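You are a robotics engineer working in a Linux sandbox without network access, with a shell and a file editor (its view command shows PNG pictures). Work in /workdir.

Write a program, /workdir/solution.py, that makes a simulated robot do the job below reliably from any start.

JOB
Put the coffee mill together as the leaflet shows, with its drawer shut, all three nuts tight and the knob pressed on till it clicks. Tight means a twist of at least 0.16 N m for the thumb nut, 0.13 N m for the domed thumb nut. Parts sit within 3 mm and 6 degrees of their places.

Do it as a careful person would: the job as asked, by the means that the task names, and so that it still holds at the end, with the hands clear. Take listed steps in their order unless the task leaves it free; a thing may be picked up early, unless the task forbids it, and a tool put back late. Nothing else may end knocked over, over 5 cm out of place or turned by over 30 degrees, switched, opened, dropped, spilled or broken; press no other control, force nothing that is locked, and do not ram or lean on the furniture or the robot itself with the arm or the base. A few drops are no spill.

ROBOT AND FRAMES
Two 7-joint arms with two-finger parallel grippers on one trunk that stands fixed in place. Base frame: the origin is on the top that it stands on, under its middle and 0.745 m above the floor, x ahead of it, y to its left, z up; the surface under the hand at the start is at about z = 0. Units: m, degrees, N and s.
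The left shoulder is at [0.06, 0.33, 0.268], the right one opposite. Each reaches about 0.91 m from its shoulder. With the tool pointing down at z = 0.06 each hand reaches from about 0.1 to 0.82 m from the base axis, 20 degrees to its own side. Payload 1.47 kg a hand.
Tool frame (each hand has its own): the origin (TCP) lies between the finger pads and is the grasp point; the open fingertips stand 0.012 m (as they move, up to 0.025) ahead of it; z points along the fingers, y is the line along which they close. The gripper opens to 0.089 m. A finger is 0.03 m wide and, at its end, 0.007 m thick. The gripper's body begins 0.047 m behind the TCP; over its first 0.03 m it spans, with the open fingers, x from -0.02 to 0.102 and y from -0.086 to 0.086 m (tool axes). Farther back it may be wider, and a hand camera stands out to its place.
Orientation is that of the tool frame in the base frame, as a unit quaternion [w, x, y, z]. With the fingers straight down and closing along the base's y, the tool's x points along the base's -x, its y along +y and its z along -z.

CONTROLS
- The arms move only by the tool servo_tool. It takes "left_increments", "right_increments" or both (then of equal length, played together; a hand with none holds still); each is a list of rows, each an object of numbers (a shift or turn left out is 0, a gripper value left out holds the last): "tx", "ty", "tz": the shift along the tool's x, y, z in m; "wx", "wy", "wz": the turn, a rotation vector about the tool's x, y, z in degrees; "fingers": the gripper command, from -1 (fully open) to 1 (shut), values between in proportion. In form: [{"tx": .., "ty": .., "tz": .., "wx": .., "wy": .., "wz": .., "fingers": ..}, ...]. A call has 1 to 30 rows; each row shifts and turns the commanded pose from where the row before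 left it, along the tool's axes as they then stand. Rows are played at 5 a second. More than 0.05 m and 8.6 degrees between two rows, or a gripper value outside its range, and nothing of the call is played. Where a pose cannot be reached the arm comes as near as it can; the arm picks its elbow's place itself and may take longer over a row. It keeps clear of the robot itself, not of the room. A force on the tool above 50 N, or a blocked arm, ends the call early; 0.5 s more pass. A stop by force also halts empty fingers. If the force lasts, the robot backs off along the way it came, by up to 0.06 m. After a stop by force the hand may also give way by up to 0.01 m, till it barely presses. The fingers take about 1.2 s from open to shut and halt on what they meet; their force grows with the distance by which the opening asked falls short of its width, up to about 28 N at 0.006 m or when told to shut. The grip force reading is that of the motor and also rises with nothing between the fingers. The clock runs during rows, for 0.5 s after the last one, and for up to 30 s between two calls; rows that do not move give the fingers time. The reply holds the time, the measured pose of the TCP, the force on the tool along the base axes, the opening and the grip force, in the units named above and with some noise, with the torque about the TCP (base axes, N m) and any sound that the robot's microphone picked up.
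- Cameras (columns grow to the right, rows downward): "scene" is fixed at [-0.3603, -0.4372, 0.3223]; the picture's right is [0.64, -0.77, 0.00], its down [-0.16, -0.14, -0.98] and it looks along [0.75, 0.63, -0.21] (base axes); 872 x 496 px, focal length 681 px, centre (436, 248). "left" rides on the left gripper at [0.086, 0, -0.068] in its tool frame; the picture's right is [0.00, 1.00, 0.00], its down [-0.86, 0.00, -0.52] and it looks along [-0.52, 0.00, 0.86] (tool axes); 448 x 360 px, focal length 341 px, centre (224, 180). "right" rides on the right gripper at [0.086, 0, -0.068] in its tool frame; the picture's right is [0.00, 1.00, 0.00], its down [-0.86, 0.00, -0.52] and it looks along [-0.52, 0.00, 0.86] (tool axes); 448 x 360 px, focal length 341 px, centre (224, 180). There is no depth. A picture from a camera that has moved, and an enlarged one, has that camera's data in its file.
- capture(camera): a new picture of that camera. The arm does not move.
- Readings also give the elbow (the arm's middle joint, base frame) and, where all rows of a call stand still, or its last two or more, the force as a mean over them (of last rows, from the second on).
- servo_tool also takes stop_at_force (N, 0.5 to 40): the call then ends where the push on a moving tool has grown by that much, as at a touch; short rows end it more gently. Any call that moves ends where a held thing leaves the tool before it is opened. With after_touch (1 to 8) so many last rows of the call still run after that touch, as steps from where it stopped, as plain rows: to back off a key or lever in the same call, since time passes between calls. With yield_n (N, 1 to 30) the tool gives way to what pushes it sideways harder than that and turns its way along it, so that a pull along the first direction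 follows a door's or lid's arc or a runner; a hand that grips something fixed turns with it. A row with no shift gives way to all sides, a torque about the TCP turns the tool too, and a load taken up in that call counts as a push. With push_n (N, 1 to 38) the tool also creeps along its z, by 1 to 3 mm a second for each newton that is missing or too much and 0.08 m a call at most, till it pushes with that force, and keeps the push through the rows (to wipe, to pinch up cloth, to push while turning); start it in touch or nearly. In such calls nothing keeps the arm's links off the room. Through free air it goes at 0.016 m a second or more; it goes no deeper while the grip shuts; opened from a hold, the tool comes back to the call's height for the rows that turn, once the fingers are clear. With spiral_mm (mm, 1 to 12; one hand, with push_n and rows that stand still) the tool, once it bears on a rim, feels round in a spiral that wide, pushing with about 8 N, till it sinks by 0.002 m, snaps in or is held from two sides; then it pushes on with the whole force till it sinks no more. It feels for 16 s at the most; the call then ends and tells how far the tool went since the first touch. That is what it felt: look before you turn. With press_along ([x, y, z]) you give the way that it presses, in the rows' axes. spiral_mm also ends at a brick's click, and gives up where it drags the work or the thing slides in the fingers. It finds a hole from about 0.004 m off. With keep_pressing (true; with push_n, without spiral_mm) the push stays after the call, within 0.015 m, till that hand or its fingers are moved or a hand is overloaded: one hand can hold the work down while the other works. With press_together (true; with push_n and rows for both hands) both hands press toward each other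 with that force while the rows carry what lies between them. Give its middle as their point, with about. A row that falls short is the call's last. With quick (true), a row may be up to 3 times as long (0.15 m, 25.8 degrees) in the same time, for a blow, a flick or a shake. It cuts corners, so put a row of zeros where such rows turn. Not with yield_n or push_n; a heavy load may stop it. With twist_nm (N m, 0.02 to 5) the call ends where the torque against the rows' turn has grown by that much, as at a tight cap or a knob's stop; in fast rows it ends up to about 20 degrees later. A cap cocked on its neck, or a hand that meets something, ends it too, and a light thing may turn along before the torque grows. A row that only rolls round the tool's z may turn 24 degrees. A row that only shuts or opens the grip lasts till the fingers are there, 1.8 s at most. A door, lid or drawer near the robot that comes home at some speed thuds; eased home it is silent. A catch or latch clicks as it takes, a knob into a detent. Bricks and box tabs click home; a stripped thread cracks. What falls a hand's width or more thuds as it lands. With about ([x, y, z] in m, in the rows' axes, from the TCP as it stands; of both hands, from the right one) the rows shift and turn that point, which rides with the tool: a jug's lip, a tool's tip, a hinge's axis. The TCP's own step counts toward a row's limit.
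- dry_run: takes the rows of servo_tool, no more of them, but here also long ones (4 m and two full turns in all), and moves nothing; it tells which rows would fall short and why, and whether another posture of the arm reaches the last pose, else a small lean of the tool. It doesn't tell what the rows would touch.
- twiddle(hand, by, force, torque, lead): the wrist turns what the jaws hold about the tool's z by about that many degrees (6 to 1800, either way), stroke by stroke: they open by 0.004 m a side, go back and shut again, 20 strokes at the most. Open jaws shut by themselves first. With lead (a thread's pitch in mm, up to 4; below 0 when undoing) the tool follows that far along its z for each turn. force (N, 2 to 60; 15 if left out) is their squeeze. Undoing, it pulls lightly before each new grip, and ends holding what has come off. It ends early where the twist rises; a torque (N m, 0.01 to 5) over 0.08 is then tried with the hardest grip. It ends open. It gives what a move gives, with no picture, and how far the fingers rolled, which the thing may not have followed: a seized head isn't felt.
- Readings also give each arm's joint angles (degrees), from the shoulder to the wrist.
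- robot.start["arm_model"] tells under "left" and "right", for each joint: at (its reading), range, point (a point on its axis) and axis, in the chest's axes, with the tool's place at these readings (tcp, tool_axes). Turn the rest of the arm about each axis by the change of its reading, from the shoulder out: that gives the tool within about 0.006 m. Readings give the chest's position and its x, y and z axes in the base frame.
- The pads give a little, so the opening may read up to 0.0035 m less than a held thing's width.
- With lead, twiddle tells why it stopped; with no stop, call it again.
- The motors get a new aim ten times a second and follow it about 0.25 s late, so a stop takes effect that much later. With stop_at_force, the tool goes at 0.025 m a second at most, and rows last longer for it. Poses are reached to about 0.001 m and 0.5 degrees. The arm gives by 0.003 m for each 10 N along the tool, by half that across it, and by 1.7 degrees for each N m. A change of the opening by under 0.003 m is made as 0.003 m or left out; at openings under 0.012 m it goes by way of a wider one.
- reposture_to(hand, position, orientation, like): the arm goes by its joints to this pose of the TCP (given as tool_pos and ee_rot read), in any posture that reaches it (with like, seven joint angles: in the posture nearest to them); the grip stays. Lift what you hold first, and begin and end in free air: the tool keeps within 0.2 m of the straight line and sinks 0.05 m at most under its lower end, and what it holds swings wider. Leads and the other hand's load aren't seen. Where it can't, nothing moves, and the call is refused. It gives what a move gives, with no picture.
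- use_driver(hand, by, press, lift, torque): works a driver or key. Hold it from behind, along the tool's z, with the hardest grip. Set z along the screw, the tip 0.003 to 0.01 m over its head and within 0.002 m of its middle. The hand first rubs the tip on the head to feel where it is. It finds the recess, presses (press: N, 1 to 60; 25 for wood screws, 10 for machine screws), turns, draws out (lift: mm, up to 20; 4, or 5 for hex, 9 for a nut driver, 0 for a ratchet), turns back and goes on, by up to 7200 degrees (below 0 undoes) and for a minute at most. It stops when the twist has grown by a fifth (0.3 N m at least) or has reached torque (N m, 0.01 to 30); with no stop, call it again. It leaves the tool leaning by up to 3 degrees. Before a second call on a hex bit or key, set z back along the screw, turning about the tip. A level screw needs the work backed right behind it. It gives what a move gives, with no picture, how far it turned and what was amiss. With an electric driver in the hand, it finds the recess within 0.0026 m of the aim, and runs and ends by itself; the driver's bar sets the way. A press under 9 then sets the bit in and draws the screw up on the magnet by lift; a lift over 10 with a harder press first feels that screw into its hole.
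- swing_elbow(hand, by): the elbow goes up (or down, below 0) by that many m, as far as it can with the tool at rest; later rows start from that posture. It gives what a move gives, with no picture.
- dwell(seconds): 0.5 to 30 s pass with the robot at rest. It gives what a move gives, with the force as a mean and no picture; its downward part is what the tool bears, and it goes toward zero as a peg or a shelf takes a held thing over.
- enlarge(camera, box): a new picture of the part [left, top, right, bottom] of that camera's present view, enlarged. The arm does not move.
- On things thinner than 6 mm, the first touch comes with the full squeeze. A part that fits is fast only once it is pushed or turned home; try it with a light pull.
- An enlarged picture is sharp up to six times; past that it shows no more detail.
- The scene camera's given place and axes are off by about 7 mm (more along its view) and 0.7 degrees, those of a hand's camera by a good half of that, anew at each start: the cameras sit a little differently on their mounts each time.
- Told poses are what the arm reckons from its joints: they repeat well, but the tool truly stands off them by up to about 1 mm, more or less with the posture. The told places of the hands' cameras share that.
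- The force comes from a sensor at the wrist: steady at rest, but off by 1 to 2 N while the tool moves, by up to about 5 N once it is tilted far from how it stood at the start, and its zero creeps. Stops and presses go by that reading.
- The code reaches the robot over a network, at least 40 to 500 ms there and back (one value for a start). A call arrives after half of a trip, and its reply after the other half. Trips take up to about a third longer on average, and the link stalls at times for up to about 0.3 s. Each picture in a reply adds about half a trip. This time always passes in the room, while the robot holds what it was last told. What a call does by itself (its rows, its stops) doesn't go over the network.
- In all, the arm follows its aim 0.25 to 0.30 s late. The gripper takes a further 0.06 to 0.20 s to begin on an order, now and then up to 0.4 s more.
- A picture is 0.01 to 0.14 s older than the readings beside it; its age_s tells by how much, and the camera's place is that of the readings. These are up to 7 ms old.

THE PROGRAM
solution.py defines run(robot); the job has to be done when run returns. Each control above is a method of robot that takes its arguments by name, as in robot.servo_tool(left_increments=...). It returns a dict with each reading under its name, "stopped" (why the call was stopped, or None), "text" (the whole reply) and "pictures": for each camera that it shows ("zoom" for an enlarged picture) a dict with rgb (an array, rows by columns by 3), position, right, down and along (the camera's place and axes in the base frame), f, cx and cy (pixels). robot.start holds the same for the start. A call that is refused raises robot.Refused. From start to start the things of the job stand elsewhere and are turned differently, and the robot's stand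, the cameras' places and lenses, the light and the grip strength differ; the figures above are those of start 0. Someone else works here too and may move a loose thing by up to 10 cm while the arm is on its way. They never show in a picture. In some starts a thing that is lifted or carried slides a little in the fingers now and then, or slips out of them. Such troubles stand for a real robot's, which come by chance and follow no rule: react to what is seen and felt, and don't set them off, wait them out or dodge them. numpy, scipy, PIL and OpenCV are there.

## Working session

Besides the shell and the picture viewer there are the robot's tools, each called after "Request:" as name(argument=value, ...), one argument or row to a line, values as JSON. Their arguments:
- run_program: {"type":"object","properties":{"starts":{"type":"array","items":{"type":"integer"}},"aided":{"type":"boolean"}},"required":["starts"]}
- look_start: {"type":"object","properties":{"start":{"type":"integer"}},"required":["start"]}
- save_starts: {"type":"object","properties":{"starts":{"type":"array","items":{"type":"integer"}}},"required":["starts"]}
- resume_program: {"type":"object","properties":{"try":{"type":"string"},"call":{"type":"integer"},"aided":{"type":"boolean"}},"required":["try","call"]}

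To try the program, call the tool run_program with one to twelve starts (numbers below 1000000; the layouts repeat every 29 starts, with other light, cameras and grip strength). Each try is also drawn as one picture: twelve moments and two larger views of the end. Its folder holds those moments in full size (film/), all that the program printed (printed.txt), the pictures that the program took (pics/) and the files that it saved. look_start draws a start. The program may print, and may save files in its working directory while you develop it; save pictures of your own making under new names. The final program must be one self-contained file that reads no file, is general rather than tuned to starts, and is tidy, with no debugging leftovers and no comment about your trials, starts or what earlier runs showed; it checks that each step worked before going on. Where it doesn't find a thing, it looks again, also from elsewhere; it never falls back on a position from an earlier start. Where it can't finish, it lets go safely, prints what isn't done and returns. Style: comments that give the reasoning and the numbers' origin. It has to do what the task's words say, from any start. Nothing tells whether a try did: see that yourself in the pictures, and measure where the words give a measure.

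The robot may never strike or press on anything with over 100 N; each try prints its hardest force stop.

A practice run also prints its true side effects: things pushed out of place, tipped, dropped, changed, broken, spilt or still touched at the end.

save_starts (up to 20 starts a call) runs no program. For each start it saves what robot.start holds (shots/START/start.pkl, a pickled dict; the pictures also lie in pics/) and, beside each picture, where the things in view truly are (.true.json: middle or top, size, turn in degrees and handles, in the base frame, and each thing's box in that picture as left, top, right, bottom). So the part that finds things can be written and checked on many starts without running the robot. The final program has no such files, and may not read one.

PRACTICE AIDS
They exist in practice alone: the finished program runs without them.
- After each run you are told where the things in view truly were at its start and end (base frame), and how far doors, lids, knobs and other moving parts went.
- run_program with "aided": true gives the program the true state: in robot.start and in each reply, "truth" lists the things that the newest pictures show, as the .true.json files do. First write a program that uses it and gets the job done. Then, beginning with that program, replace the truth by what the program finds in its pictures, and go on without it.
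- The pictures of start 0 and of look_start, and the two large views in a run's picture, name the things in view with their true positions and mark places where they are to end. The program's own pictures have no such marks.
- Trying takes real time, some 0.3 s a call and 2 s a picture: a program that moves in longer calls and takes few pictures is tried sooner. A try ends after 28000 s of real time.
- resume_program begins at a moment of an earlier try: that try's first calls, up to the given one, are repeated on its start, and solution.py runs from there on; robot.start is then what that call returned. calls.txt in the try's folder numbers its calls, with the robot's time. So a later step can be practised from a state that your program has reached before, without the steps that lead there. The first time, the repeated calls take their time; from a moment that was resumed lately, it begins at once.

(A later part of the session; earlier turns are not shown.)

```bash
cd /workdir; cat src/f_grip.py; sed -n 1,122p src/b_parts.py
```

```text
# ---------------------------------------------------------------------------------------------
# Choosing a grip that suits both where a part lies and where it is to go.
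# ---------------------------------------------------------------------------------------------
class Site:
    """Where pads can bear on a part: along a line `band` long, on two sides `width` apart.

    The pose lies midway, with y across the pads and z along the line, down through the part.
    """

    def __init__(self, at, width, band, cost=0.0, table_only=False):
        """Some grips only serve on the table, since a finger would be in the way on the mill."""
        self.pose, self.width, self.band, self.cost, self.table_only = at @ DOWN, width, band, cost, table_only
        self.leans = (-30, 0, 30) if table_only else range(-165, 181, 15)

    def grips(self, lean):
        """Tool poses in the part's frame, with their costs.  Deep and central grips hold best."""
        line = np.linspace(-0.5, 0.5, 21) * self.band
        across, along = line * np.sin(np.radians(lean)), line * np.cos(np.radians(lean))
        corners = itertools.product((-13, 13), (2, 3.5))  # for leaning fingers, on what is as low as 10 mm
        for x, depth in (*itertools.product((0, -6, 6, -10, 10), (2, 3.5, 5, 6.5, 8.5, 11, 15, 20)), *corners):
            covered = self.band * np.mean((np.abs(x - across) < 14) & (depth - along > PAD_END))
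            if covered > min(4.0, 0.55 * self.band):
                cost = 2 * max(0.0, 1 - covered / min(self.band, 16)) + 0.5 * (x / 10) ** 2 + (3 / depth) ** 2
                yield self.cost + cost, self.pose @ turn(Y, lean) @ shift(-x, 0, depth - tip_ahead(self.width))


class Seat:
    """Where a part is to go: poses on a base that are all as good, and the way in as shifts from them."""

    def __init__(self, base, places, way, rim=0.0, rest=0.0, beyond=4.0, lean=np.eye(4), beside=()):
        """`rest` is how far above its place the part comes to rest, if it must then be screwed or pressed.

        The hand feels for that up to `beyond` lower.  A part that misses its hole stops `rim` higher.
        On the way, the part is turned by `lean`.  `beside` are other things that the places depend on.
        """
        self.base, self.places, self.way = base, places, [shift(step) for step in np.array(way, float)]
        self.rim, self.rest, self.beyond, self.lean, self.beside = rim, rest, beyond, lean, beside

    def pose(self, index, step=None):
        """The part's pose at that step of the way, or at its end."""
        end = shift(z=self.rest) @ self.places[index]
        return self.base.pose @ (end if step is None else step @ end @ self.lean)

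    def sweep(self, index, points, step):
        """Where points (in the part's frame) pass on the way in."""
        way = [self.pose(index, at) for at in (*self.way, None)]
        return np.vstack([apply(p, points) for a, b in zip(way, way[1:]) for p in between(a, b, step)])


def any_way_round(pose):
    return [pose @ turn(Z, spin) for spin in range(0, 360, 15)]


Plan = collections.namedtuple("Plan", "cost hand start grip width spread index")
COSTLIEST = 16.0  # a plan that is easy in every way costs under 1, and each awkward thing adds some 2 to 4
STAND_OFF = 45.0  # the hand comes in along its fingers from that far back


def feeling_round(shape, widely):
    """The shifts and turns with which a part that bears on a rim is tried.

    With play and chamfers, each try covers about 1 mm round it.  A long part is also turned by as much at its ends.
    """
    for radius, bearings in ((1.2, (0, 180, 90, 270)), (2.2, (45, 225, 135, 315, 0, 180, 90, 270)))[:1 + widely]:
        for bearing in bearings:
            yield radius * turn(Z, bearing)[:3, 0], 0.0
        for sign in (1, -1) if shape.period else ():
            yield np.zeros(3), sign * np.degrees(radius / shape.radius)


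def tightness(least):
    """The cost of passing that near to something.  Things are located to about 0.5 mm."""
    return np.inf if least < 1.0 else (max(0.0, 4.5 - least) / 2.5) ** 2


def room_to_grip(tool, width, own, solids):
    """The cost, and how much wider than the part the fingers should be as they come or go."""
    cost = tightness(gap(apply(tool, hull(round(width + 2))), solids, 5))
    if cost == np.inf:
        return np.inf, 0
    choices = []
    for spread, penalty in ((14, 0.0), (8, 0.4)):
        points = hull(round(min(width + spread, FULL_OPEN)))
        sweep = np.vstack([apply(tool @ shift(z=-back), points) for back in (0, 6, 14, 26, STAND_OFF)])
        choices.append((max(cost, tightness(gap(sweep, solids + own, 5))) + penalty, spread))
        if choices[-1][0] <= cost + 0.4:
            break
    return min(choices)


class Choice:
    """The poses of a part in which one grip could be taken, or let go, the cheapest first.

    Room is costly to work out.  So it is left out at first, then bounded, and then worked out for one pose at a time.
    """

    def __init__(self, strains, bounds, judge):
        self.strains, self.bounds, self.judge = strains, bounds, judge
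        self.ranking = [(min(strains.values(), default=np.inf), None, None)]  # cost, index and spread

    def refine(self):
        _, index, _ = self.ranking.pop(0)
        if index is None:
            indices = list(self.strains)
            costs = [self.strains[i] + tightness(least) for i, least in zip(indices, self.bounds(indices))]
            self.ranking = sorted(zip(costs, indices, itertools.repeat(None))) + [(np.inf, np.inf, None)]
        elif index in self.strains:
            room, spread = self.judge(index)
            bisect.insort(self.ranking, (self.strains.get(index, np.inf) + room, index, spread))


class Planner:
    """Finds the best way to take a part and bring it to a seat without letting go."""

    def __init__(self, scene, hands, part, pose):
        self.scene, self.part, self.solids = scene, part, scene.solids(part)
        # With its y level, a round part that lies offers a grip in which both fingers are equally high.
        self.starts = [pose] if part.shape.period else any_way_round(pose @ turn(Z, heading(pose[2, :2])))
        self.offers = []  # each with a hand, a grip that stands for several like ones, and those with their choices
        for hand in hands:
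            if hand.part is part and pose is part.pose:
                held = Choice({0: 0.0}, lambda _: [np.inf], lambda _: (0.0, 0))
                self.offers = [(hand, inv(hand.hold), False, [(0.0, inv(hand.hold), hand.gripped, held)])]
                return
            for site in part.sites:
                for lean in site.leans:
                    rough = site.pose @ turn(Y, lean) @ shift(z=-15)
                    if strains := self.strains(hand, rough, dict(enumerate(self.starts))):
                        grips = [(cost, grip, site.width, self.choice(hand, grip, site.width, self.starts, strains))
                                 for cost, grip in site.grips(lean)]
                        self.offers.append((hand, rough, site.table_only, grips))

    def strains(self, hand, grip, poses):
        """How awkward the grip is at each of the poses that it can reach."""
        return {i: strain for i, pose in poses.items() if (strain := self.part.awkwardness(hand, pose @ grip)) < np.inf}

    def choice(self, hand, grip, width, poses, strains, seat=None):
        shape, points = self.part.shape, hull(round(width + 2))

        def bounds(indices):
            if not indices or not seat and shape.distance(apply(grip, points)).min() < 0.2:
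                return []
            return gap_bounds([poses[i] @ grip for i in indices], sketch(round(width + 2)), self.solids)

        def judge(index):
            tool = poses[index] @ grip
            # A part that is held already can be let go, however near it has slid to the fingers.
            own = [] if hand.part is self.part and len(self.offers) == 1 else [(shape, poses[index])]
            room, spread = room_to_grip(tool, width, own, self.solids)
            if seat and room < np.inf:
                room = max(room, tightness(gap(seat.sweep(index, apply(grip, points), 12), self.solids, 5)))
            back = tool @ shift(z=-STAND_OFF)
            way = [seat.pose(index, seat.way[i]) @ grip for i in (0, -2)] if seat else [raised(back, CRUISING)]
            if room < np.inf and not all(hand.fits(pose, self.solids) for pose in (tool, back, *way)):
                del strains[index]  # the like grips share this table, and would fail as well
            return room, spread

        return Choice(strains, bounds, judge)

    def plan(self, seat, most=COSTLIEST, indices=None):
        """The best plan, if one costs under `most`, for any of the seat's places or for those listed."""
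        scene, part, queue = self.scene, self.part, []
        loose, places = scene.blockers(part, *scene.mill), [seat.pose(i) for i in range(len(seat.places))]
        free = {i: places[i] for i in (range(len(places)) if indices is None else indices)
                if seat.base not in scene.mill or gap(seat.sweep(i, part.shape.skin[:700], 8) + 4 * Z, loose) > 2}
        for hand, rough, table_only, grips in self.offers:
            grips = [grip for grip in grips if grip[0] + grip[3].ranking[0][0] < most]
            usable = grips and not (table_only and seat.base in scene.mill)
            strains = self.strains(hand, rough, free) if usable else {}
            for cost, grip, width, picking in grips * bool(strains):
                placing = self.choice(hand, grip, width, places, strains, seat)
                queue.append((0.0, len(queue), cost, hand, grip, width, picking, placing))
        while queue and queue[0][0] < most:
            _, *offer = heapq.heappop(queue)
            _, cost, hand, grip, width, picking, placing = offer
            (taking, start, spread), (leaving, index, judged) = picking.ranking[0], placing.ranking[0]
            total = cost + taking + leaving
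            if total < most and (not queue or total <= queue[0][0]):
                if spread is not None and judged is not None:
                    return Plan(total, hand, self.starts[start], grip, width, spread, index)
                (picking if spread is None else placing).refine()
            heapq.heappush(queue, (total, *offer))
        return None


def kit():
    """The parts in the leaflet's order, each with the places where it can be gripped."""
    def across(at, width, band, cost=0.0, table_only=False):
        return [Site(at @ turn(Z, spin), width, band, cost, table_only) for spin in (0, 180)]

    def round_by(radius, low, high, cost=0.0):
        return [Site(shift(z=(low + high) / 2), 2 * radius, high - low, cost)]

    def by_faces(middle, thickness, band, *bearings):
        """Pads on the top and the underside, with the fingers coming from those bearings."""
        frames = [shift(*middle) @ turn(Z, bearing) @ turn(Y, 90) for bearing in bearings]
        return [Site(at @ turn(Z, spin), thickness, band, 0.5, table_only=True) for at in frames for spin in (90, -90)]

    def by_ends(length):
        return by_faces((0, 0, length / 2), length, 4, 180)

    drawer = [site for x in (20, 30, 45) for site in across(shift(x, 0, 24), 56, 18)]
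    drawer += by_faces((40, 26, 17.1), 34.2, 4, 90) + by_faces((40, -26, 17.1), 34.2, 4, -90)
    bridge = across(shift(z=3.9) @ turn(Z, 90), 22, 7.8) + by_faces((0, 0, 3.9), 7.8, 16, 0, 180)
    for y in (0, -38, 38):  # for when it lies flat, maybe between its battens
        bridge += across(shift(0, y, 4.9) @ turn(Z, 90), 22, 5.8, 0.5, table_only=y != 0)
    lid = [Site(at, 13.8, 9) for at in any_way_round(shift(26.7, 0, 20.5))]
    for y in (-26, 26):
        lid += by_faces((18, y, 5.25), 10.5, 10, 180) + by_faces((28, y, 5.25), 10.5, 8, 0)
    crank = across(shift(29, 0, 7.4), 11.6, 7) + across(shift(55, 0, 7.4), 11.6, 7, 1.0)
    crank += across(shift(z=5.5), 22, 11, 1.5) + by_faces((40, 0, 7.35), 7.1, 10, 90, -90)
    return [
        Thing("drawer", DRAWER, sites=drawer),
        Thing("spindle", SPINDLE, sites=round_by(4.9, 66, 88) + round_by(4.9, 46, 68, 0.3)),
        Thing("burr ring", RING, sites=round_by(23, 17, 27)),
        # The hopper is wider than the fingers open.  Flat pads on its curved wall stay 5.6 mm apart.
        Thing("hopper", HOPPER, sites=across(shift(0, 43, 38), 5.6, 8) + round_by(27, 0, 13, 1.0)),
        Thing("bridge bar", BRIDGE, sites=bridge),
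        *(Thing("thumb nut", NUT, sites=round_by(11.6, 4, 14) + by_ends(14)) for _ in range(2)),
        *(Thing("half lid", LID, sites=lid) for _ in range(2)),
        Thing("notched wheel", WHEEL, sites=round_by(16.6, 0, 11.8) + by_ends(11.8)),
        Thing("crank", CRANK, sites=crank),
        Thing("domed nut", DOME, sites=round_by(10.6, 0, 12) + by_ends(20.8)),
        Thing("knob", KNOB, sites=round_by(13.4, 15, 28) + by_ends(36))]
# ---------------------------------------------------------------------------------------------
# The kit, measured on enlarged pictures.  Each part has its origin under it, on the axis of the
# mill, and stands as it will in the mill, whose x points from the drawer to the back.
# ---------------------------------------------------------------------------------------------
POST_Y, POST_TOP = 55.0, 142.0
CASE_HALF, CASE_TOP, PLINTH_TOP = 64.0, 80.0, 12.0
CRANK_ARM = 80.0
BOARD_TOP = 10.0


def segment(radius, chord):
    t = np.linspace(-1, 1, 28) * np.arccos(chord / radius)
    return radius * np.c_[np.cos(t), np.sin(t)]


def rounded(half, low, high, radius):
    t = np.radians([0, 30, 60, 90, 90, 120, 150, 180, 180, 210, 240, 270, 270, 300, 330, 360])
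    middles = [(half - radius, high - radius), (radius - half, high - radius),
               (radius - half, low + radius), (half - radius, low + radius)]
    return np.repeat(middles, 4, 0) + radius * np.c_[np.cos(t), np.sin(t)]


def pin(radius, low, high, **more):
    return lathe((0, low), (radius, low), (radius, high - 1), (radius - 1, high), (0, high), **more)


# The plinth's edges are rounded by 3 mm; the box that has the same outline from above is a little smaller.
CASE = Shape(
    box(-89.6, 73.6, -73.6, 73.6, 1.4, 10.6, stuff="grey"),
    box(-63.7, 63.7, -63.7, 63.7, PLINTH_TOP, 79.7, stuff="brown"), box(-63.8, 32, -30.3, 30.3, 11.9, 47.7, hole=True),
    lathe((0, 79.8), (25, 79.8), (23.4, 78.3), (23.4, 66.3), (5.6, 66.3), (4, 65), (4, 58), (0, 58), hole=True),
    *(pin(2.9, 79.7, POST_TOP, at=shift(y=y), stuff="grey") for y in (-POST_Y, POST_Y)), cell=1.5)
DRAWER = Shape(
    box(0, 93.3, -28, 28, 0, 34.2, stuff="wood"), box(0, 89.1, -24, 24, 4.4, 34.25, hole=True),
    box(0, 93.35, -24, 24, 31.1, 34.25, hole=True), box(-6.3, 0, -33.8, 33.8, 0.4, 38.5, stuff="brown"),
    lathe((0, 0), (4, 0), (4, 8.8), (7, 8.8), (8, 9.8), (8, 16), (6.5, 17.5), (0, 17.5),
          at=shift(-6.3, 0, 21.4) @ turn(Y, -90), stuff="brass"), cell=1.0)
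SQUARE = Shape(box(-3.3, 3.3, -3.3, 3.3, 89.8, 101.3, stuff="grey"), pin(2.5, 101.3, 112, stuff="grey"), cell=0.25)
SPINDLE = Shape(
    lathe((0, 0), (3, 0), (4, 1), (4, 13.7), (15.5, 13.7), (15.5, 17.5), (7.7, 37.5), (4.9, 37.5), (4.9, 89.8),
          (0, 89.8), stuff="grey"), *SQUARE.pieces, period=0)
RING = Shape(lathe((19.4, 0), (22, 0), (23, 1), (23, 27), (22, 28), (19.4, 28), stuff="grey"), period=0)
HOPPER = Shape(lathe((23.6, 0), (27, 0), (27, 14), (46, 30.7), (46, 42), (43.5, 42), (43.5, 32.6), (23.6, 14.7),
                     stuff="copper"), cell=0.8, period=0)
BRIDGE = Shape(box(-11, 11, -67, 67, 0, 7.8, stuff="grey"), rod(5.6, -0.05, 7.85, hole=True),
               *(rod(3.7, -0.05, 7.85, hole=True, at=shift(y=y)) for y in (-POST_Y, POST_Y)), period=180)
NUT = Shape(lathe((4.1, 0), (6.8, 0), (6.8, 4), (11.4, 4), (11.4, 14), (4.1, 14), (3.2, 13.1), (3.2, 0.9),
                  stuff="brass"), cell=0.4, period=0)
LID = Shape(
    Piece(segment(46.7, 11.9), (7.2, 10.5), stuff="brown"), Piece(segment(41.6, 12.6), (0, 7.2), stuff="wood"),
    lathe((0, 10.5), (4.9, 10.5), (4.9, 14.8), (5.9, 14.8), (6.9, 15.8), (6.9, 25), (6.3, 26.4), (4.9, 27), (0, 27),
          at=shift(26.7), stuff="brass"))
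WHEEL = Shape(lathe((6.4, 0), (16.4, 0), (16.4, 11.8), (6.4, 11.8), (5.5, 10.9), (5.5, 0.9), stuff="grey"),
              cell=0.4, period=0)
CRANK = Shape(
    rod(11, 0, 11, stuff="red"), box(0, CRANK_ARM, -5.8, 5.8, 3.8, 10.9, stuff="red"),
    rod(8, 0, 11, at=shift(CRANK_ARM), stuff="red"), pin(2.9, 11, 23, at=shift(CRANK_ARM), stuff="grey"),
    box(-3.9, 3.9, -3.9, 3.9, -0.05, 11.05, hole=True))
DOME = Shape(lathe((3.5, 0), (10.4, 0), (10.4, 12), (9, 12), (8, 16), (4.9, 19.5), (0, 20.8), (0, 12), (2.7, 12),
                   (2.7, 0.8), stuff="grey"), cell=0.4, period=0)
KNOB = Shape(lathe((4.4, 0), (7.5, 0), (7.5, 2.9), (13, 14), (13.6, 19.7), (13.3, 28), (10.8, 33), (5.3, 35.5),
                   (0, 36), (0, 13), (3.3, 13), (3.3, 1), stuff="ebony"), cell=0.4, period=0)

# What stands round about: two boards that the parts come on, one with a holder and one with two
# battens, and the leaflet, which leans back.
BOARD = Shape(box(-135, 135, -120, 120, 0, BOARD_TOP, stuff="wood"), cell=2.0)
HOLDER = Shape(lathe((4.5, 10), (19.8, 10), (19.8, 26), (4.5, 26), at=shift(75, -65), stuff="wood"))
BATTENS = Shape(*(box(10, 50, y - 4, y + 4, 10, 18, stuff="wood") for y in (-30, 30)))
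LEAFLET = Shape(box(0, 3, -210, 210, 3, 300, at=turn(Y, 27.3), stuff="grey"), cell=3.0)
WALL = Vast(box(0, 90, -1500, 1500, 0, 900), cell=30.0)
LEAFLET_DEPTH = 190.0  # from its foot to the end of its strut, which stands at the wall

# ---------------------------------------------------------------------------------------------
# The hand, in the tool frame: the sizes given with the robot, and the rest from pictures that
# one hand took of the other.  A finger has its origin at the middle of its pad's tip.
# ---------------------------------------------------------------------------------------------
FULL_OPEN = 88.8
CAMERA = shift(86.6, 0, -68.2) @ turn(Y, -31.14) @ turn(Z, 90)
EDGEWISE = turn(X, 90) @ turn(Y, 90)  # for outlines given as (y, z) and drawn out along x
FLATWISE = turn(X, 90)                # for outlines given as (x, z) and drawn out along y
PAD_END = 2.2                         # the rubber ends that far short of the nominal fingertip
BACKING = box(-8.3, 8.3, 7, 13.9, -44, -12.7)
TIP = Shape(Piece(rounded(14.9, -39.6, -PAD_END, 2.8), (-2, -0.15), at=FLATWISE),
            Piece(rounded(16.3, -41, -2.1, 1.5), (-7, -2), at=FLATWISE), BACKING, cell=0.6)
FINGER = Shape(
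    Piece(rounded(16, -41, 0, 2), (-7, 0), at=FLATWISE), BACKING, box(-13, 13, 4, 17, -58, -39),
    Piece([(8, -44), (14, -38), (32, -56), (50, -60), (50, -80), (8, -80)], (-8, 8), at=EDGEWISE), cell=1.0)
PALM = Shape(
    Piece([(-20, -46), (26, -46), (37, -150), (-37, -150)], (-52, 52), at=FLATWISE),
    box(-54, -28, -22, 22, -119, -79), box(68, 106, -14, 14, -94, -60),
    Piece([(30, -130), (30, -112), (75, -80), (85, -92)], (-7, 7), at=FLATWISE),
    rod(50, -290, -150), cell=3.0)


def tip_ahead(opening):
    """The fingers hang on links of 55 mm, so their tips come forward as they shut (12 to 25 mm)."""
    return 12.0 + np.sqrt(55.0 ** 2 - (opening / 2 - 9) ** 2) - 42.05


def fingers(tool, opening):
    return [(FINGER, tool @ turn(Z, side) @ shift(0, opening / 2, tip_ahead(opening))) for side in (0, 180)]


@functools.lru_cache(maxsize=64)
def hull(opening):
    """Points on the hand.  The palm is known less well than the fingers, so it is taken 3 mm larger."""
    finger = np.vstack([FINGER.points[::2], FINGER.skin[::3]])
    front = lattice(4, (-18, 24), (-50, 50), (-43, -43))  # so dense that the spindle can't pass between
    palm = np.vstack([front, PALM.skin + 3 * PALM.facing, PALM.points[::2] + 3 * PALM.outward[::2]])
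    return np.vstack([palm, *(apply(pose, finger) for _, pose in fingers(np.eye(4), opening))])


@functools.lru_cache(maxsize=64)
def sketch(opening):
    """A few of the hand's points: its outermost ones and a sample of the rest."""
    points = hull(opening)
    return np.vstack([points[ConvexHull(points).vertices[::2]], points[::25]])


# The robot's own foot plate, mast and arm bases.
FOOT = Shape(box(-60, 100, -45, 45, 0, 100), rod(40, 0, 420), cell=4.0)
ARM_BASE = Shape(rod(66, 0, 330), cell=4.0)
```

```bash
cd /workdir; grep -n "^def \|^class \|    def " src/c_vision.py src/e_find.py src/a_geom.py src/d_hand.py; sed -n '/^def scan/,/^def /p' src/c_vision.py src/e_find.py; sed -n '/^class Thing/,/^class /p' src/*.py; sed -n '/^def lattice/,/^def /p' src/a_geom.py; ls runs | tail -12; ls runs/040_start200 runs/040_start200/film; tail -30 runs/040_start200/printed.txt
```

```text
src/c_vision.py:18:def log_colour(rgb):
src/c_vision.py:23:def wood_colour(pictures):
src/c_vision.py:28:def told_pose(told):
src/c_vision.py:34:class Picture:
src/c_vision.py:37:    def __init__(self, told, tool, mount, blockers=(), wood=None):
src/c_vision.py:45:    def set_mount(self, mount):
src/c_vision.py:50:    def project(self, points):
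src/c_vision.py:54:    def scale(self, point):
src/c_vision.py:58:    def hidden(self, points, blockers=()):
src/c_vision.py:65:    def shows(self, points, blockers=()):
src/c_vision.py:71:    def edge_field(self):
src/c_vision.py:86:    def stuff_at(self, points):
src/c_vision.py:101:    def edge_maps(self, spread):
src/c_vision.py:115:def sample(image, pixels):
src/c_vision.py:122:def outline(shape, pose, picture, most, blockers=()):
src/c_vision.py:132:def match(shape, pose, picture, reach, most=400, blockers=()):
src/c_vision.py:160:def solve(rows, offsets, weights, prior, pull, tolerance):
src/c_vision.py:169:def motion_rows(points, directions, about):
src/c_vision.py:174:def fit(shape, pose, pictures, reaches=(3, 2, 1.2, 0.8, 0.6), slack=None, blockers=(), axes=np.eye(3)):
src/c_vision.py:196:def agreement(shape, pose, pictures, blockers=(), within=0.4):
src/c_vision.py:207:def scan(shape, pose, shifts, pictures, within, blockers=(), most=60):
src/c_vision.py:230:def rough_mount(tips):
src/c_vision.py:243:def calibrate(mount, case, of_case, tips):
src/c_vision.py:268:def colour_match(shape, pose, pictures, blockers=()):
src/e_find.py:10:def best_views(pictures, point, blockers, count=4):
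src/e_find.py:17:def stuff_maps(pictures, height, blockers):
src/e_find.py:28:def anchor(shape):
src/e_find.py:33:def spots(shape, levels, count):
src/e_find.py:56:def attitudes(shape, least, most):
src/e_find.py:67:def lowest(shape, pose):
src/e_find.py:71:def tilt_of(pose):
src/e_find.py:75:def guesses(shape, spot, pictures, tilts, blockers, reach=15.0, heights=(0, 19), count=4):
src/e_find.py:89:def belief(shape, pose, pictures, blockers):
src/e_find.py:100:def settle(shape, poses, pictures, blockers, slack=None):
src/e_find.py:110:def find_flat(shape, pictures, blockers, spins, count):
src/e_find.py:130:def overlap(shape, pose, solids):
src/e_find.py:136:def ribs_up(ring, pictures):
src/e_find.py:150:def levelled(shape, pose, pictures, blockers):
src/e_find.py:166:def recognise(shape, spot, pictures, tilts, blockers, heights=(0, 19)):
src/e_find.py:181:def footprint(shape, pose, margin):
src/e_find.py:190:def covered(solids, margin):
src/e_find.py:194:def on_map(cells, points):
src/e_find.py:200:def depth_in(cells):
src/e_find.py:205:class Heap:
src/e_find.py:211:    def __init__(self, cells):
src/e_find.py:216:    def distance(self, points):
src/e_find.py:223:class Thing:
src/e_find.py:224:    def __init__(self, name, shape, pose=None, sites=()):
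src/e_find.py:232:    def middle(self):
src/e_find.py:235:    def awkwardness(self, hand, tool):
src/e_find.py:240:    def lose(self):
src/e_find.py:244:class Scene:
src/e_find.py:249:    def __init__(self, parts, shoulders):
src/e_find.py:255:    def blockers(self, *but):
src/e_find.py:259:    def solids(self, *but):
src/e_find.py:264:    def mill(self):
src/e_find.py:267:    def rested(self, shape, pose):
src/e_find.py:274:    def move_mill(self, pose):
src/e_find.py:279:    def find_case(self, pictures):
src/e_find.py:290:    def find_surroundings(self, pictures):
src/e_find.py:307:    def find_parts(self, pictures, look_closer):
src/e_find.py:314:        def account_for(shape, pose):
src/e_find.py:340:    def find_heaps(self):
src/e_find.py:350:    def free_spots(self, part, keep_off):
src/a_geom.py:33:def unit(v):
src/a_geom.py:37:def shift(x=0.0, y=0.0, z=0.0):
src/a_geom.py:43:def turn(axis, degrees=1.0):
src/a_geom.py:49:def inv(pose):
src/a_geom.py:53:def apply(pose, points):
src/a_geom.py:57:def rotvec(pose):
src/a_geom.py:61:def angle(a, b):
src/a_geom.py:65:def heading(v):
src/a_geom.py:69:def wrap(degrees, period=360.0):
src/a_geom.py:73:def spun(pose, about, by):
src/a_geom.py:78:def swing(a, b):
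src/a_geom.py:84:def likeliest(found):
src/a_geom.py:89:def lattice(step, *spans):
src/a_geom.py:98:def polygon_distance(corners, u, v):
src/a_geom.py:110:class Piece:
src/a_geom.py:113:    def __init__(self, corners, heights=None, at=np.eye(4), hole=False, stuff=""):
src/a_geom.py:119:    def distance(self, points):
src/a_geom.py:130:    def lines(self):
src/a_geom.py:144:                def at(rz, dt):
src/a_geom.py:156:def lathe(*profile, **more):
src/a_geom.py:160:def rod(radius, low, high, **more):
src/a_geom.py:164:def box(x0, x1, y0, y1, z0, z1, **more):
src/a_geom.py:168:class Shape:
src/a_geom.py:171:    def __init__(self, *pieces, cell=0.5, period=360):
src/a_geom.py:193:    def surface(self, spacing):
src/a_geom.py:207:    def exact(self, points):
src/a_geom.py:214:    def distance(self, points):
src/a_geom.py:227:    def hides(self, points, eye):
src/a_geom.py:241:    def edges(self, eye, most):
src/a_geom.py:252:class Vast(Shape):
src/a_geom.py:256:def gap(points, solids, most=20.0):
src/a_geom.py:273:def gap_aside(points, solids):
src/a_geom.py:278:def gap_bounds(poses, points, solids, most=5.0):
src/d_hand.py:8:class Setback(Exception):
src/d_hand.py:11:    def __init__(self, why, remedy=None):
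src/d_hand.py:16:class Lost(Setback):
src/d_hand.py:20:def raised(tool, height):
src/d_hand.py:24:def twist_of(tool):
src/d_hand.py:29:def camera_pose(target, distance, bearing, pitch):
src/d_hand.py:35:def rows_along(poses):
src/d_hand.py:43:def apart(a, b):
src/d_hand.py:48:def between(a, b, step):
src/d_hand.py:55:class Joints:
src/d_hand.py:58:    def __init__(self, model, chest):
src/d_hand.py:64:    def chain(self, angles):
src/d_hand.py:73:    def forward(self, angles):
src/d_hand.py:76:    def bones(self, angles):
src/d_hand.py:82:    def solve(self, goal, angles, margin=4):
src/d_hand.py:100:class Hand:
src/d_hand.py:103:    def __init__(self, robot, name, readings):
src/d_hand.py:117:    def call(self, control, **arguments):
src/d_hand.py:127:    def lose_grip(self):
src/d_hand.py:132:    def read(self, what):
src/d_hand.py:136:    def reckoned(self):
src/d_hand.py:142:    def pose(self):
src/d_hand.py:147:    def opening(self):
src/d_hand.py:150:    def points(self):
src/d_hand.py:155:    def solids(self):
src/d_hand.py:158:    def bearing_to(self, tool):
src/d_hand.py:161:    def roll(self, tool):
src/d_hand.py:165:    def stretch(self, tool):
src/d_hand.py:168:    def room_from_robot(self, bones):
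src/d_hand.py:173:    def strain(self, tool):
src/d_hand.py:183:    def plain_posture(self, tool):
src/d_hand.py:192:    def near_posture(self, tool):
src/d_hand.py:197:    def keeps_off(self, angles, solids):
src/d_hand.py:202:    def fits(self, tool, solids):
src/d_hand.py:205:    def keeps_from(self, tool, bones):
src/d_hand.py:210:    def reposture(self, angles):
src/d_hand.py:226:    def reaches(self, goal):
src/d_hand.py:232:    def servo(self, rows, **options):
src/d_hand.py:239:    def wait(self, seconds):
src/d_hand.py:242:    def move(self, goal, step=40.0, within=12.0):
src/d_hand.py:249:    def align(self, goal, within=0.3):
src/d_hand.py:262:    def feel(self, goal, force=5.0, step=4.0):
src/d_hand.py:266:    def open_to(self, opening):
src/d_hand.py:269:    def look(self, target=None, radius=None):
def scan(shape, pose, shifts, pictures, within, blockers=(), most=60):
    """For each shift of the pose, how well the pictures have edges within so many mm of the shape's."""
    total, count = np.zeros(len(shifts)), np.zeros(len(shifts))
    for picture in pictures:
        index = shape.edges(apply(inv(pose), picture.eye), most)
        points = apply(pose, shape.points[index])
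        free = ~picture.hidden(points, blockers)
        points, along = points[free], shape.along[index[free]] @ pose[:3, :3].T
        du, dv = (picture.project(points + 0.1 * along) - picture.project(points)).T
        layer = np.rint(np.arctan2(du, -dv) / (np.pi / 8)).astype(np.int32) % 8
        axes, (width, height) = picture.pose[:3, :3], picture.size
        x, y, z = np.float32((points - picture.eye) @ axes).T[:, None] + np.float32(shifts @ axes).T[:, :, None]
        scale = np.float32(picture.f) / np.maximum(z, 1)
        u, v = (np.int32(w * scale + np.float32(c + 0.5)) for w, c in zip((x, y), picture.centre))
        inside = (u > 1) & (u < width - 2) & (v > 1) & (v < height - 2)
        depth = max(norm(apply(pose, shape.middle) - picture.eye), 1.0)
        maps = picture.edge_maps(max(1, int(round(within * picture.f / depth))))
        total += (maps.take((layer * height + v) * width + u, mode="clip") * inside).sum(1)
        count += inside.sum(1)
    # The half view added below keeps a pose from winning by a few points at a picture's border.
    return total / 100 / (count + most / 2)


def rough_mount(tips):
class Thing:
    def __init__(self, name, shape, pose=None, sites=()):
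        self.name, self.shape, self.pose, self.sites = name, shape, pose, sites
        self.due = None      # its place in the mill's frame, once it is on the mill
        self.done = False    # whether its step is finished and checked
        self.missed_at = None
        self.failures = []   # the tool poses (with their hands) at which taking or fitting it failed

    @property
    def middle(self):
        return apply(self.pose, self.shape.middle)

    def awkwardness(self, hand, tool):
        """The strain of that pose, and more if the like has failed with this thing before."""
        near = [apart(tool, pose) for failed, pose in self.failures if failed is hand]
        return hand.strain(tool) + 2.0 * sum(far < 40 and turned < 25 for far, turned in near)

    def lose(self):
        self.missed_at, self.pose, self.due = self.middle, None, None


class Scene:
def lattice(step, *spans):
    """Shifts on a grid; each span is (from, to) along x, y and z."""
    return np.stack(np.meshgrid(*(np.arange(a, b + 0.01, step) for a, b in spans)), -1).reshape(-1, 3)


# ---------------------------------------------------------------------------------------------
# Shapes: turned and extruded pieces.  A shape knows its edges (for finding it in pictures) and
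# the distance from any point to it (for what hides what, and for keeping clear).
# ---------------------------------------------------------------------------------------------
def polygon_distance(corners, u, v):
038_start127
038_start129
038_start135
038_start154
039_start137
039_start138
039_start139
039_start141
040_start144
040_start200
040_start406
040_start610
runs/040_start200:
calls.txt
film
film.png
pics
printed.txt
solution.py

runs/040_start200/film:
00_0s.png
01_34s.png
02_72s.png
03_108s.png
04_156s.png
05_221s.png
06_308s.png
07_426s.png
08_588s.png
09_691s.png
10_811s.png
11_946s.png
Trying again, as the drawer slipped out of the fingers.
Trying again, as a hand met something on its way down.
Trying again, as a hand met something on its way down.
Trying again, as a hand met something on its way down.
Trying again, as a hand met something on its way down.
Trying again, as a hand met something on its way down.
Trying again, as a hand met something on its way down.
Trying again, as a hand met something on its way down.
Trying again, as a hand met something on its way down.
Trying again, as a hand met something on its way down.
Trying again, as a hand met something on its way down.
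Trying again, as a hand met something on its way down.
Trying again, as a hand met something on its way down.
Trying again, as a hand met something on its way down.
Trying again, as a hand met something on its way down.
Trying again, as a hand met something on its way down.
Trying again, as a hand met something on its way down.
Trying again, as a hand met something on its way down.
Trying again, as a hand met something on its way down.
Trying again, as a hand met something on its way down.
Not fitted: drawer, spindle, burr ring, hopper, bridge bar, thumb nut, thumb nut, half lid, half lid, notched wheel, crank, domed nut, knob.
```

```bash
cd /workdir; cat src/d_hand.py | sed -n 95,290p; cat dev/full.py; cat dev/mockall.sh
```

```text
            step = ease * np.linalg.lstsq(np.vstack([rates * ease, 0.05 * np.eye(7)]), np.r_[error, np.zeros(7)])[0]
            angles = np.clip(angles + step / max(1, norm(step) / 25), low + margin, high - margin)
        return None


class Hand:
    WRIST = (0, 0, -247)  # where the forearm comes to the tool's axis

    def __init__(self, robot, name, readings):
        self.robot, self.name, self.readings = robot, name, readings
        self.side = 1 if name == "left" else -1
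        self.joints = Joints(robot.start["arm_model"][name], robot.start["chest position"])
        self.shoulder = self.joints.points[0]
        self.parking = shift(320, 450 * self.side, 330) @ turn(Z, 70 * self.side) @ DOWN
        self.mount, self.wood = np.eye(4), None
        self.error = np.zeros(3), np.zeros(3)  # the shift and the turn that the tool's readings lack
        self.part, self.hold = None, None  # what it holds, and that part's pose in the tool frame
        self.gripped = 0.0                 # the opening at which it took that part
        self.last_seen = (0.0, None)       # the belief and the pose that its camera last gave for it
        self.doubt = False                 # whether only the other hand's camera can tell how it is held
        self.heard = ""                    # the sounds during its moves

    def call(self, control, **arguments):
        reply = getattr(self.robot, control)(**arguments)
        self.readings.update(reply)
        self.heard += reply["text"].partition("heard:")[2].split("\n")[0]
        if self.part:
            self.part.pose = self.pose @ self.hold
            if self.opening < 0.5 * self.gripped:
                self.lose_grip()
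        return reply

    def lose_grip(self):
        part, self.part = self.part, None
        part.lose()
        raise Setback(f"the {part.name} slipped out of the fingers")

    def read(self, what):
        return np.array(self.readings[f"{self.name}_{what}"], float)

    @property
    def reckoned(self):
        pose = shift(self.read("tool_pos") * 1000)
        pose[:3, :3] = Rotation.from_quat(np.roll(self.read("ee_rot"), -1)).as_matrix()
        return pose

    @property
    def pose(self):
        pose = self.reckoned
        return shift(self.error[0]) @ spun(pose, pose[:3, 3], self.error[1])

    @property
    def opening(self):
        return float(np.clip(self.read("gripper_width") * 1000, 0, FULL_OPEN))

    def points(self):
        """Points on the hand and on what it holds, in the tool frame."""
        load = [apply(self.hold, self.part.shape.skin[:700])] if self.part else []
        return np.vstack([hull(round(self.opening)), *load])

    def solids(self):
        return [(PALM, self.pose), *fingers(self.pose, self.opening)]

    def bearing_to(self, tool):
        return heading(apply(tool, self.WRIST) - self.shoulder)

    def roll(self, tool):
        """About where the last joint stands for this pose.  It ends where the camera faces the shoulder."""
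        return wrap(twist_of(tool) - self.bearing_to(tool) - 180)

    def stretch(self, tool):
        return norm(apply(tool, self.WRIST) - self.shoulder)

    def room_from_robot(self, bones):
        """The robot keeps an arm's middle line some 115 mm from its mast, and 210 mm from the other arm's base."""
        mast, base = (norm(bones[:, :2] - axis, axis=1).min() for axis in (0, self.shoulder[:2] * [1, -1]))
        return min(2 * (mast - 115), base - 210)

    def strain(self, tool):
        """How awkward a pose is.  The elbow is fully bent at a stretch of 166 mm and straight near 710."""
        stretch, tilt = self.stretch(tool), angle(tool[:3, 2], -Z)
        roll, out = abs(self.roll(tool)), norm(apply(tool, self.WRIST)[:2] - self.shoulder[:2])
        if not 205 < stretch < 690 or tilt > 82 or roll > 168 or out < 150:
            return np.inf
        room = self.room_from_robot(apply(tool, [self.WRIST, -120 * Z]))
        over = np.array([(265 - stretch) / 35, (stretch - 600) / 40, (roll - 110) / 30, tilt / 40, (45 - room) / 22])
        return float((np.maximum(over, 0) ** 2).sum()) if room > 0 else np.inf

    def plain_posture(self, tool):
        """Joint angles for the pose with the elbow on top, from where all joints have room both ways."""
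        for forearm in (0, 70, -70):
            guess = [-self.side * self.bearing_to(tool), 0, 0, 110, forearm, 80, self.side * self.roll(tool)]
            angles = self.joints.solve(tool, np.array(guess, float))
            if angles is not None and abs(angles[2]) < 50:
                return angles if self.room_from_robot(self.joints.bones(angles)) > 0 else None
        return None

    def near_posture(self, tool):
        """Joint angles for a pose close by.  A joint that is near its end already may stay there."""
        angles = self.read("joint angles")
        return self.joints.solve(tool, angles, np.minimum(4, np.abs(self.joints.limits.T - angles).min(0)))

    def keeps_off(self, angles, solids):
        """Whether there are such joint angles, and the arm above the hand then clears the table and the solids."""
        solids = [solid for solid in solids if solid[0] not in (FOOT, ARM_BASE)]
        return angles is not None and gap(self.joints.bones(angles)[:-4], solids, 65) > 62

    def fits(self, tool, solids):
        return self.keeps_off(self.plain_posture(tool), solids)

    def keeps_from(self, tool, bones):
        """Whether the arm, with its tool at that pose, leaves room for another whose middle line is given."""
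        angles = self.plain_posture(tool) if self.strain(tool) < np.inf else None
        return angles is not None and KDTree(bones).query(self.joints.bones(angles))[0].min() > 155

    def reposture(self, angles):
        """Goes by the joints to that posture.  Tells whether the robot would."""
        goal = self.joints.forward(angles)
        position, orientation = goal[:3, 3] / 1000, np.roll(Rotation.from_matrix(goal[:3, :3]).as_quat(), 1)
        try:
            reply = self.call("reposture_to", hand=self.name, position=position.tolist(),
                              orientation=orientation.tolist(), like=angles.tolist())
        except self.robot.Refused:
            # A wide swing strays farther from the straight line than is allowed, while its halves don't.
            now = self.read("joint angles")
            return norm(angles - now) > 80 and self.reposture((now + angles) / 2) and self.reposture(angles)
        if reply["stopped"]:
            self.wait(1.0)
            raise Setback(f"the {self.name} arm didn't get there ({reply['stopped']})")
        return True

    def reaches(self, goal):
        if apart(self.pose, goal) < (0.1, 0.1):
            return True
        reply = self.robot.dry_run(**{f"{self.name}_increments": rows_along([self.pose, goal])})
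        return "fall short" not in reply["text"]

    def servo(self, rows, **options):
        for first in range(0, len(rows), 30):
            reply = self.call("servo_tool", **{f"{self.name}_increments": rows[first:first + 30]}, **options)
            if reply["stopped"]:
                break
        return reply

    def wait(self, seconds):
        return self.servo([{}] * round(5 * seconds))

    def move(self, goal, step=40.0, within=12.0):
        """Goes straight to the goal, with two still rows at the end for the arm to catch up."""
        reply = self.servo(rows_along(between(self.pose, goal, step)) + [{}, {}])
        if reply["stopped"] or apart(self.pose, goal)[0] > within:
            self.wait(1.0)  # if the stop was for a slip, the fingers shut meanwhile
            raise Setback(f"the {self.name} arm didn't get there ({reply['stopped']})")

    def align(self, goal, within=0.3):
        """A move ends up to 1 mm off, but the readings tell by how much, so that is made up for.

        If something is in the way, each try would only press harder.
        """
        at_rest = self.read("wrist_force")
        for _ in range(4):
            far, turned = apart(self.pose, goal)
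            if far < within and turned < 0.4 or norm(self.read("wrist_force") - at_rest) > 3:
                break
            if self.servo(rows_along(between(self.pose, goal, 5.0)) + [{}, {}], stop_at_force=7.0)["stopped"]:
                break

    def feel(self, goal, force=5.0, step=4.0):
        """Goes toward the goal till something is in the way.  Tells whether it was."""
        return bool(self.servo(rows_along(between(self.pose, goal, step)), stop_at_force=force)["stopped"])

    def open_to(self, opening):
        self.servo([{"fingers": float(np.clip(1 - 2 * opening / FULL_OPEN, -1, 1))}])

    def look(self, target=None, radius=None):
        """A picture from where the hand is: the whole view, or enlarged to `radius` round `target`."""
        if target is None:
            told = self.robot.capture(camera=self.name)["pictures"][self.name]
        else:
            wide = self.robot.start["pictures"][self.name]
            size = np.array(wide["rgb"].shape[1::-1])
            p = apply(inv(self.pose @ CAMERA @ self.mount), target)
            # Enlarging gains nothing beyond six times.
            half = np.clip(wide["f"] * radius / p[2] / size[1], 1 / 12, 1 / 2) * size
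            centre = np.clip(p[:2] / p[2] * wide["f"] + (wide["cx"], wide["cy"]), half, size - half)
            corners = [int(round(c)) for c in (*(centre - half), *(centre + half))]
            told = self.robot.enlarge(camera=self.name, box=corners)["pictures"]["zoom"]
        # The tool's readings and the camera's place differ by up to 2 mm with the posture.  Things are
        # located from the camera's place, so the tool's pose is taken from it too.
        tool = told_pose(told) @ inv(CAMERA)
        self.error = (tool - self.reckoned)[:3, 3], rotvec(tool @ inv(self.reckoned))
        load = [(self.part.shape, tool @ self.hold)] if self.part else []
        return Picture(told, tool, self.mount, fingers(tool, self.opening) + load, self.wood)
import os; os.environ['OMP_NUM_THREADS']=os.environ['OPENBLAS_NUM_THREADS']='1'
import sys,json; sys.path.insert(0,'/workdir/dev')
import dv
dv.cv2.setNumThreads(1)
def run(robot):
    cfg=json.load(open('/workdir/dev/cfg.json')); start=os.getcwd().split('start')[-1]
    dv._T.update({**cfg['all'],**cfg.get(start,{})})
    if dv._T.get('doubt'):
        hs=dv.Bench.has_slid; dv.Bench.has_slid=lambda b,h:hs(b,h) or not h.doubt
    try: dv.run(dv.Counted(robot))
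    except dv.Abort as e: print('ABORT',e)
    print('real',round(dv.time.time()-dv._T['t0']),'cpu',round(dv.time.process_time()))
#!/bin/bash
cd /workdir
R=${@:-$(ls -d runs/02[5-9]_start*/state_found.pkl | cut -d/ -f2)}
echo $R | tr ' ' '\n' | xargs -P2 -I{} sh -c 'timeout 500 python3 dev/mock.py {} > tmp/mk/{}.txt 2>&1'
for r in $R; do cut -c1-700 tmp/mk/$r.txt; done
```

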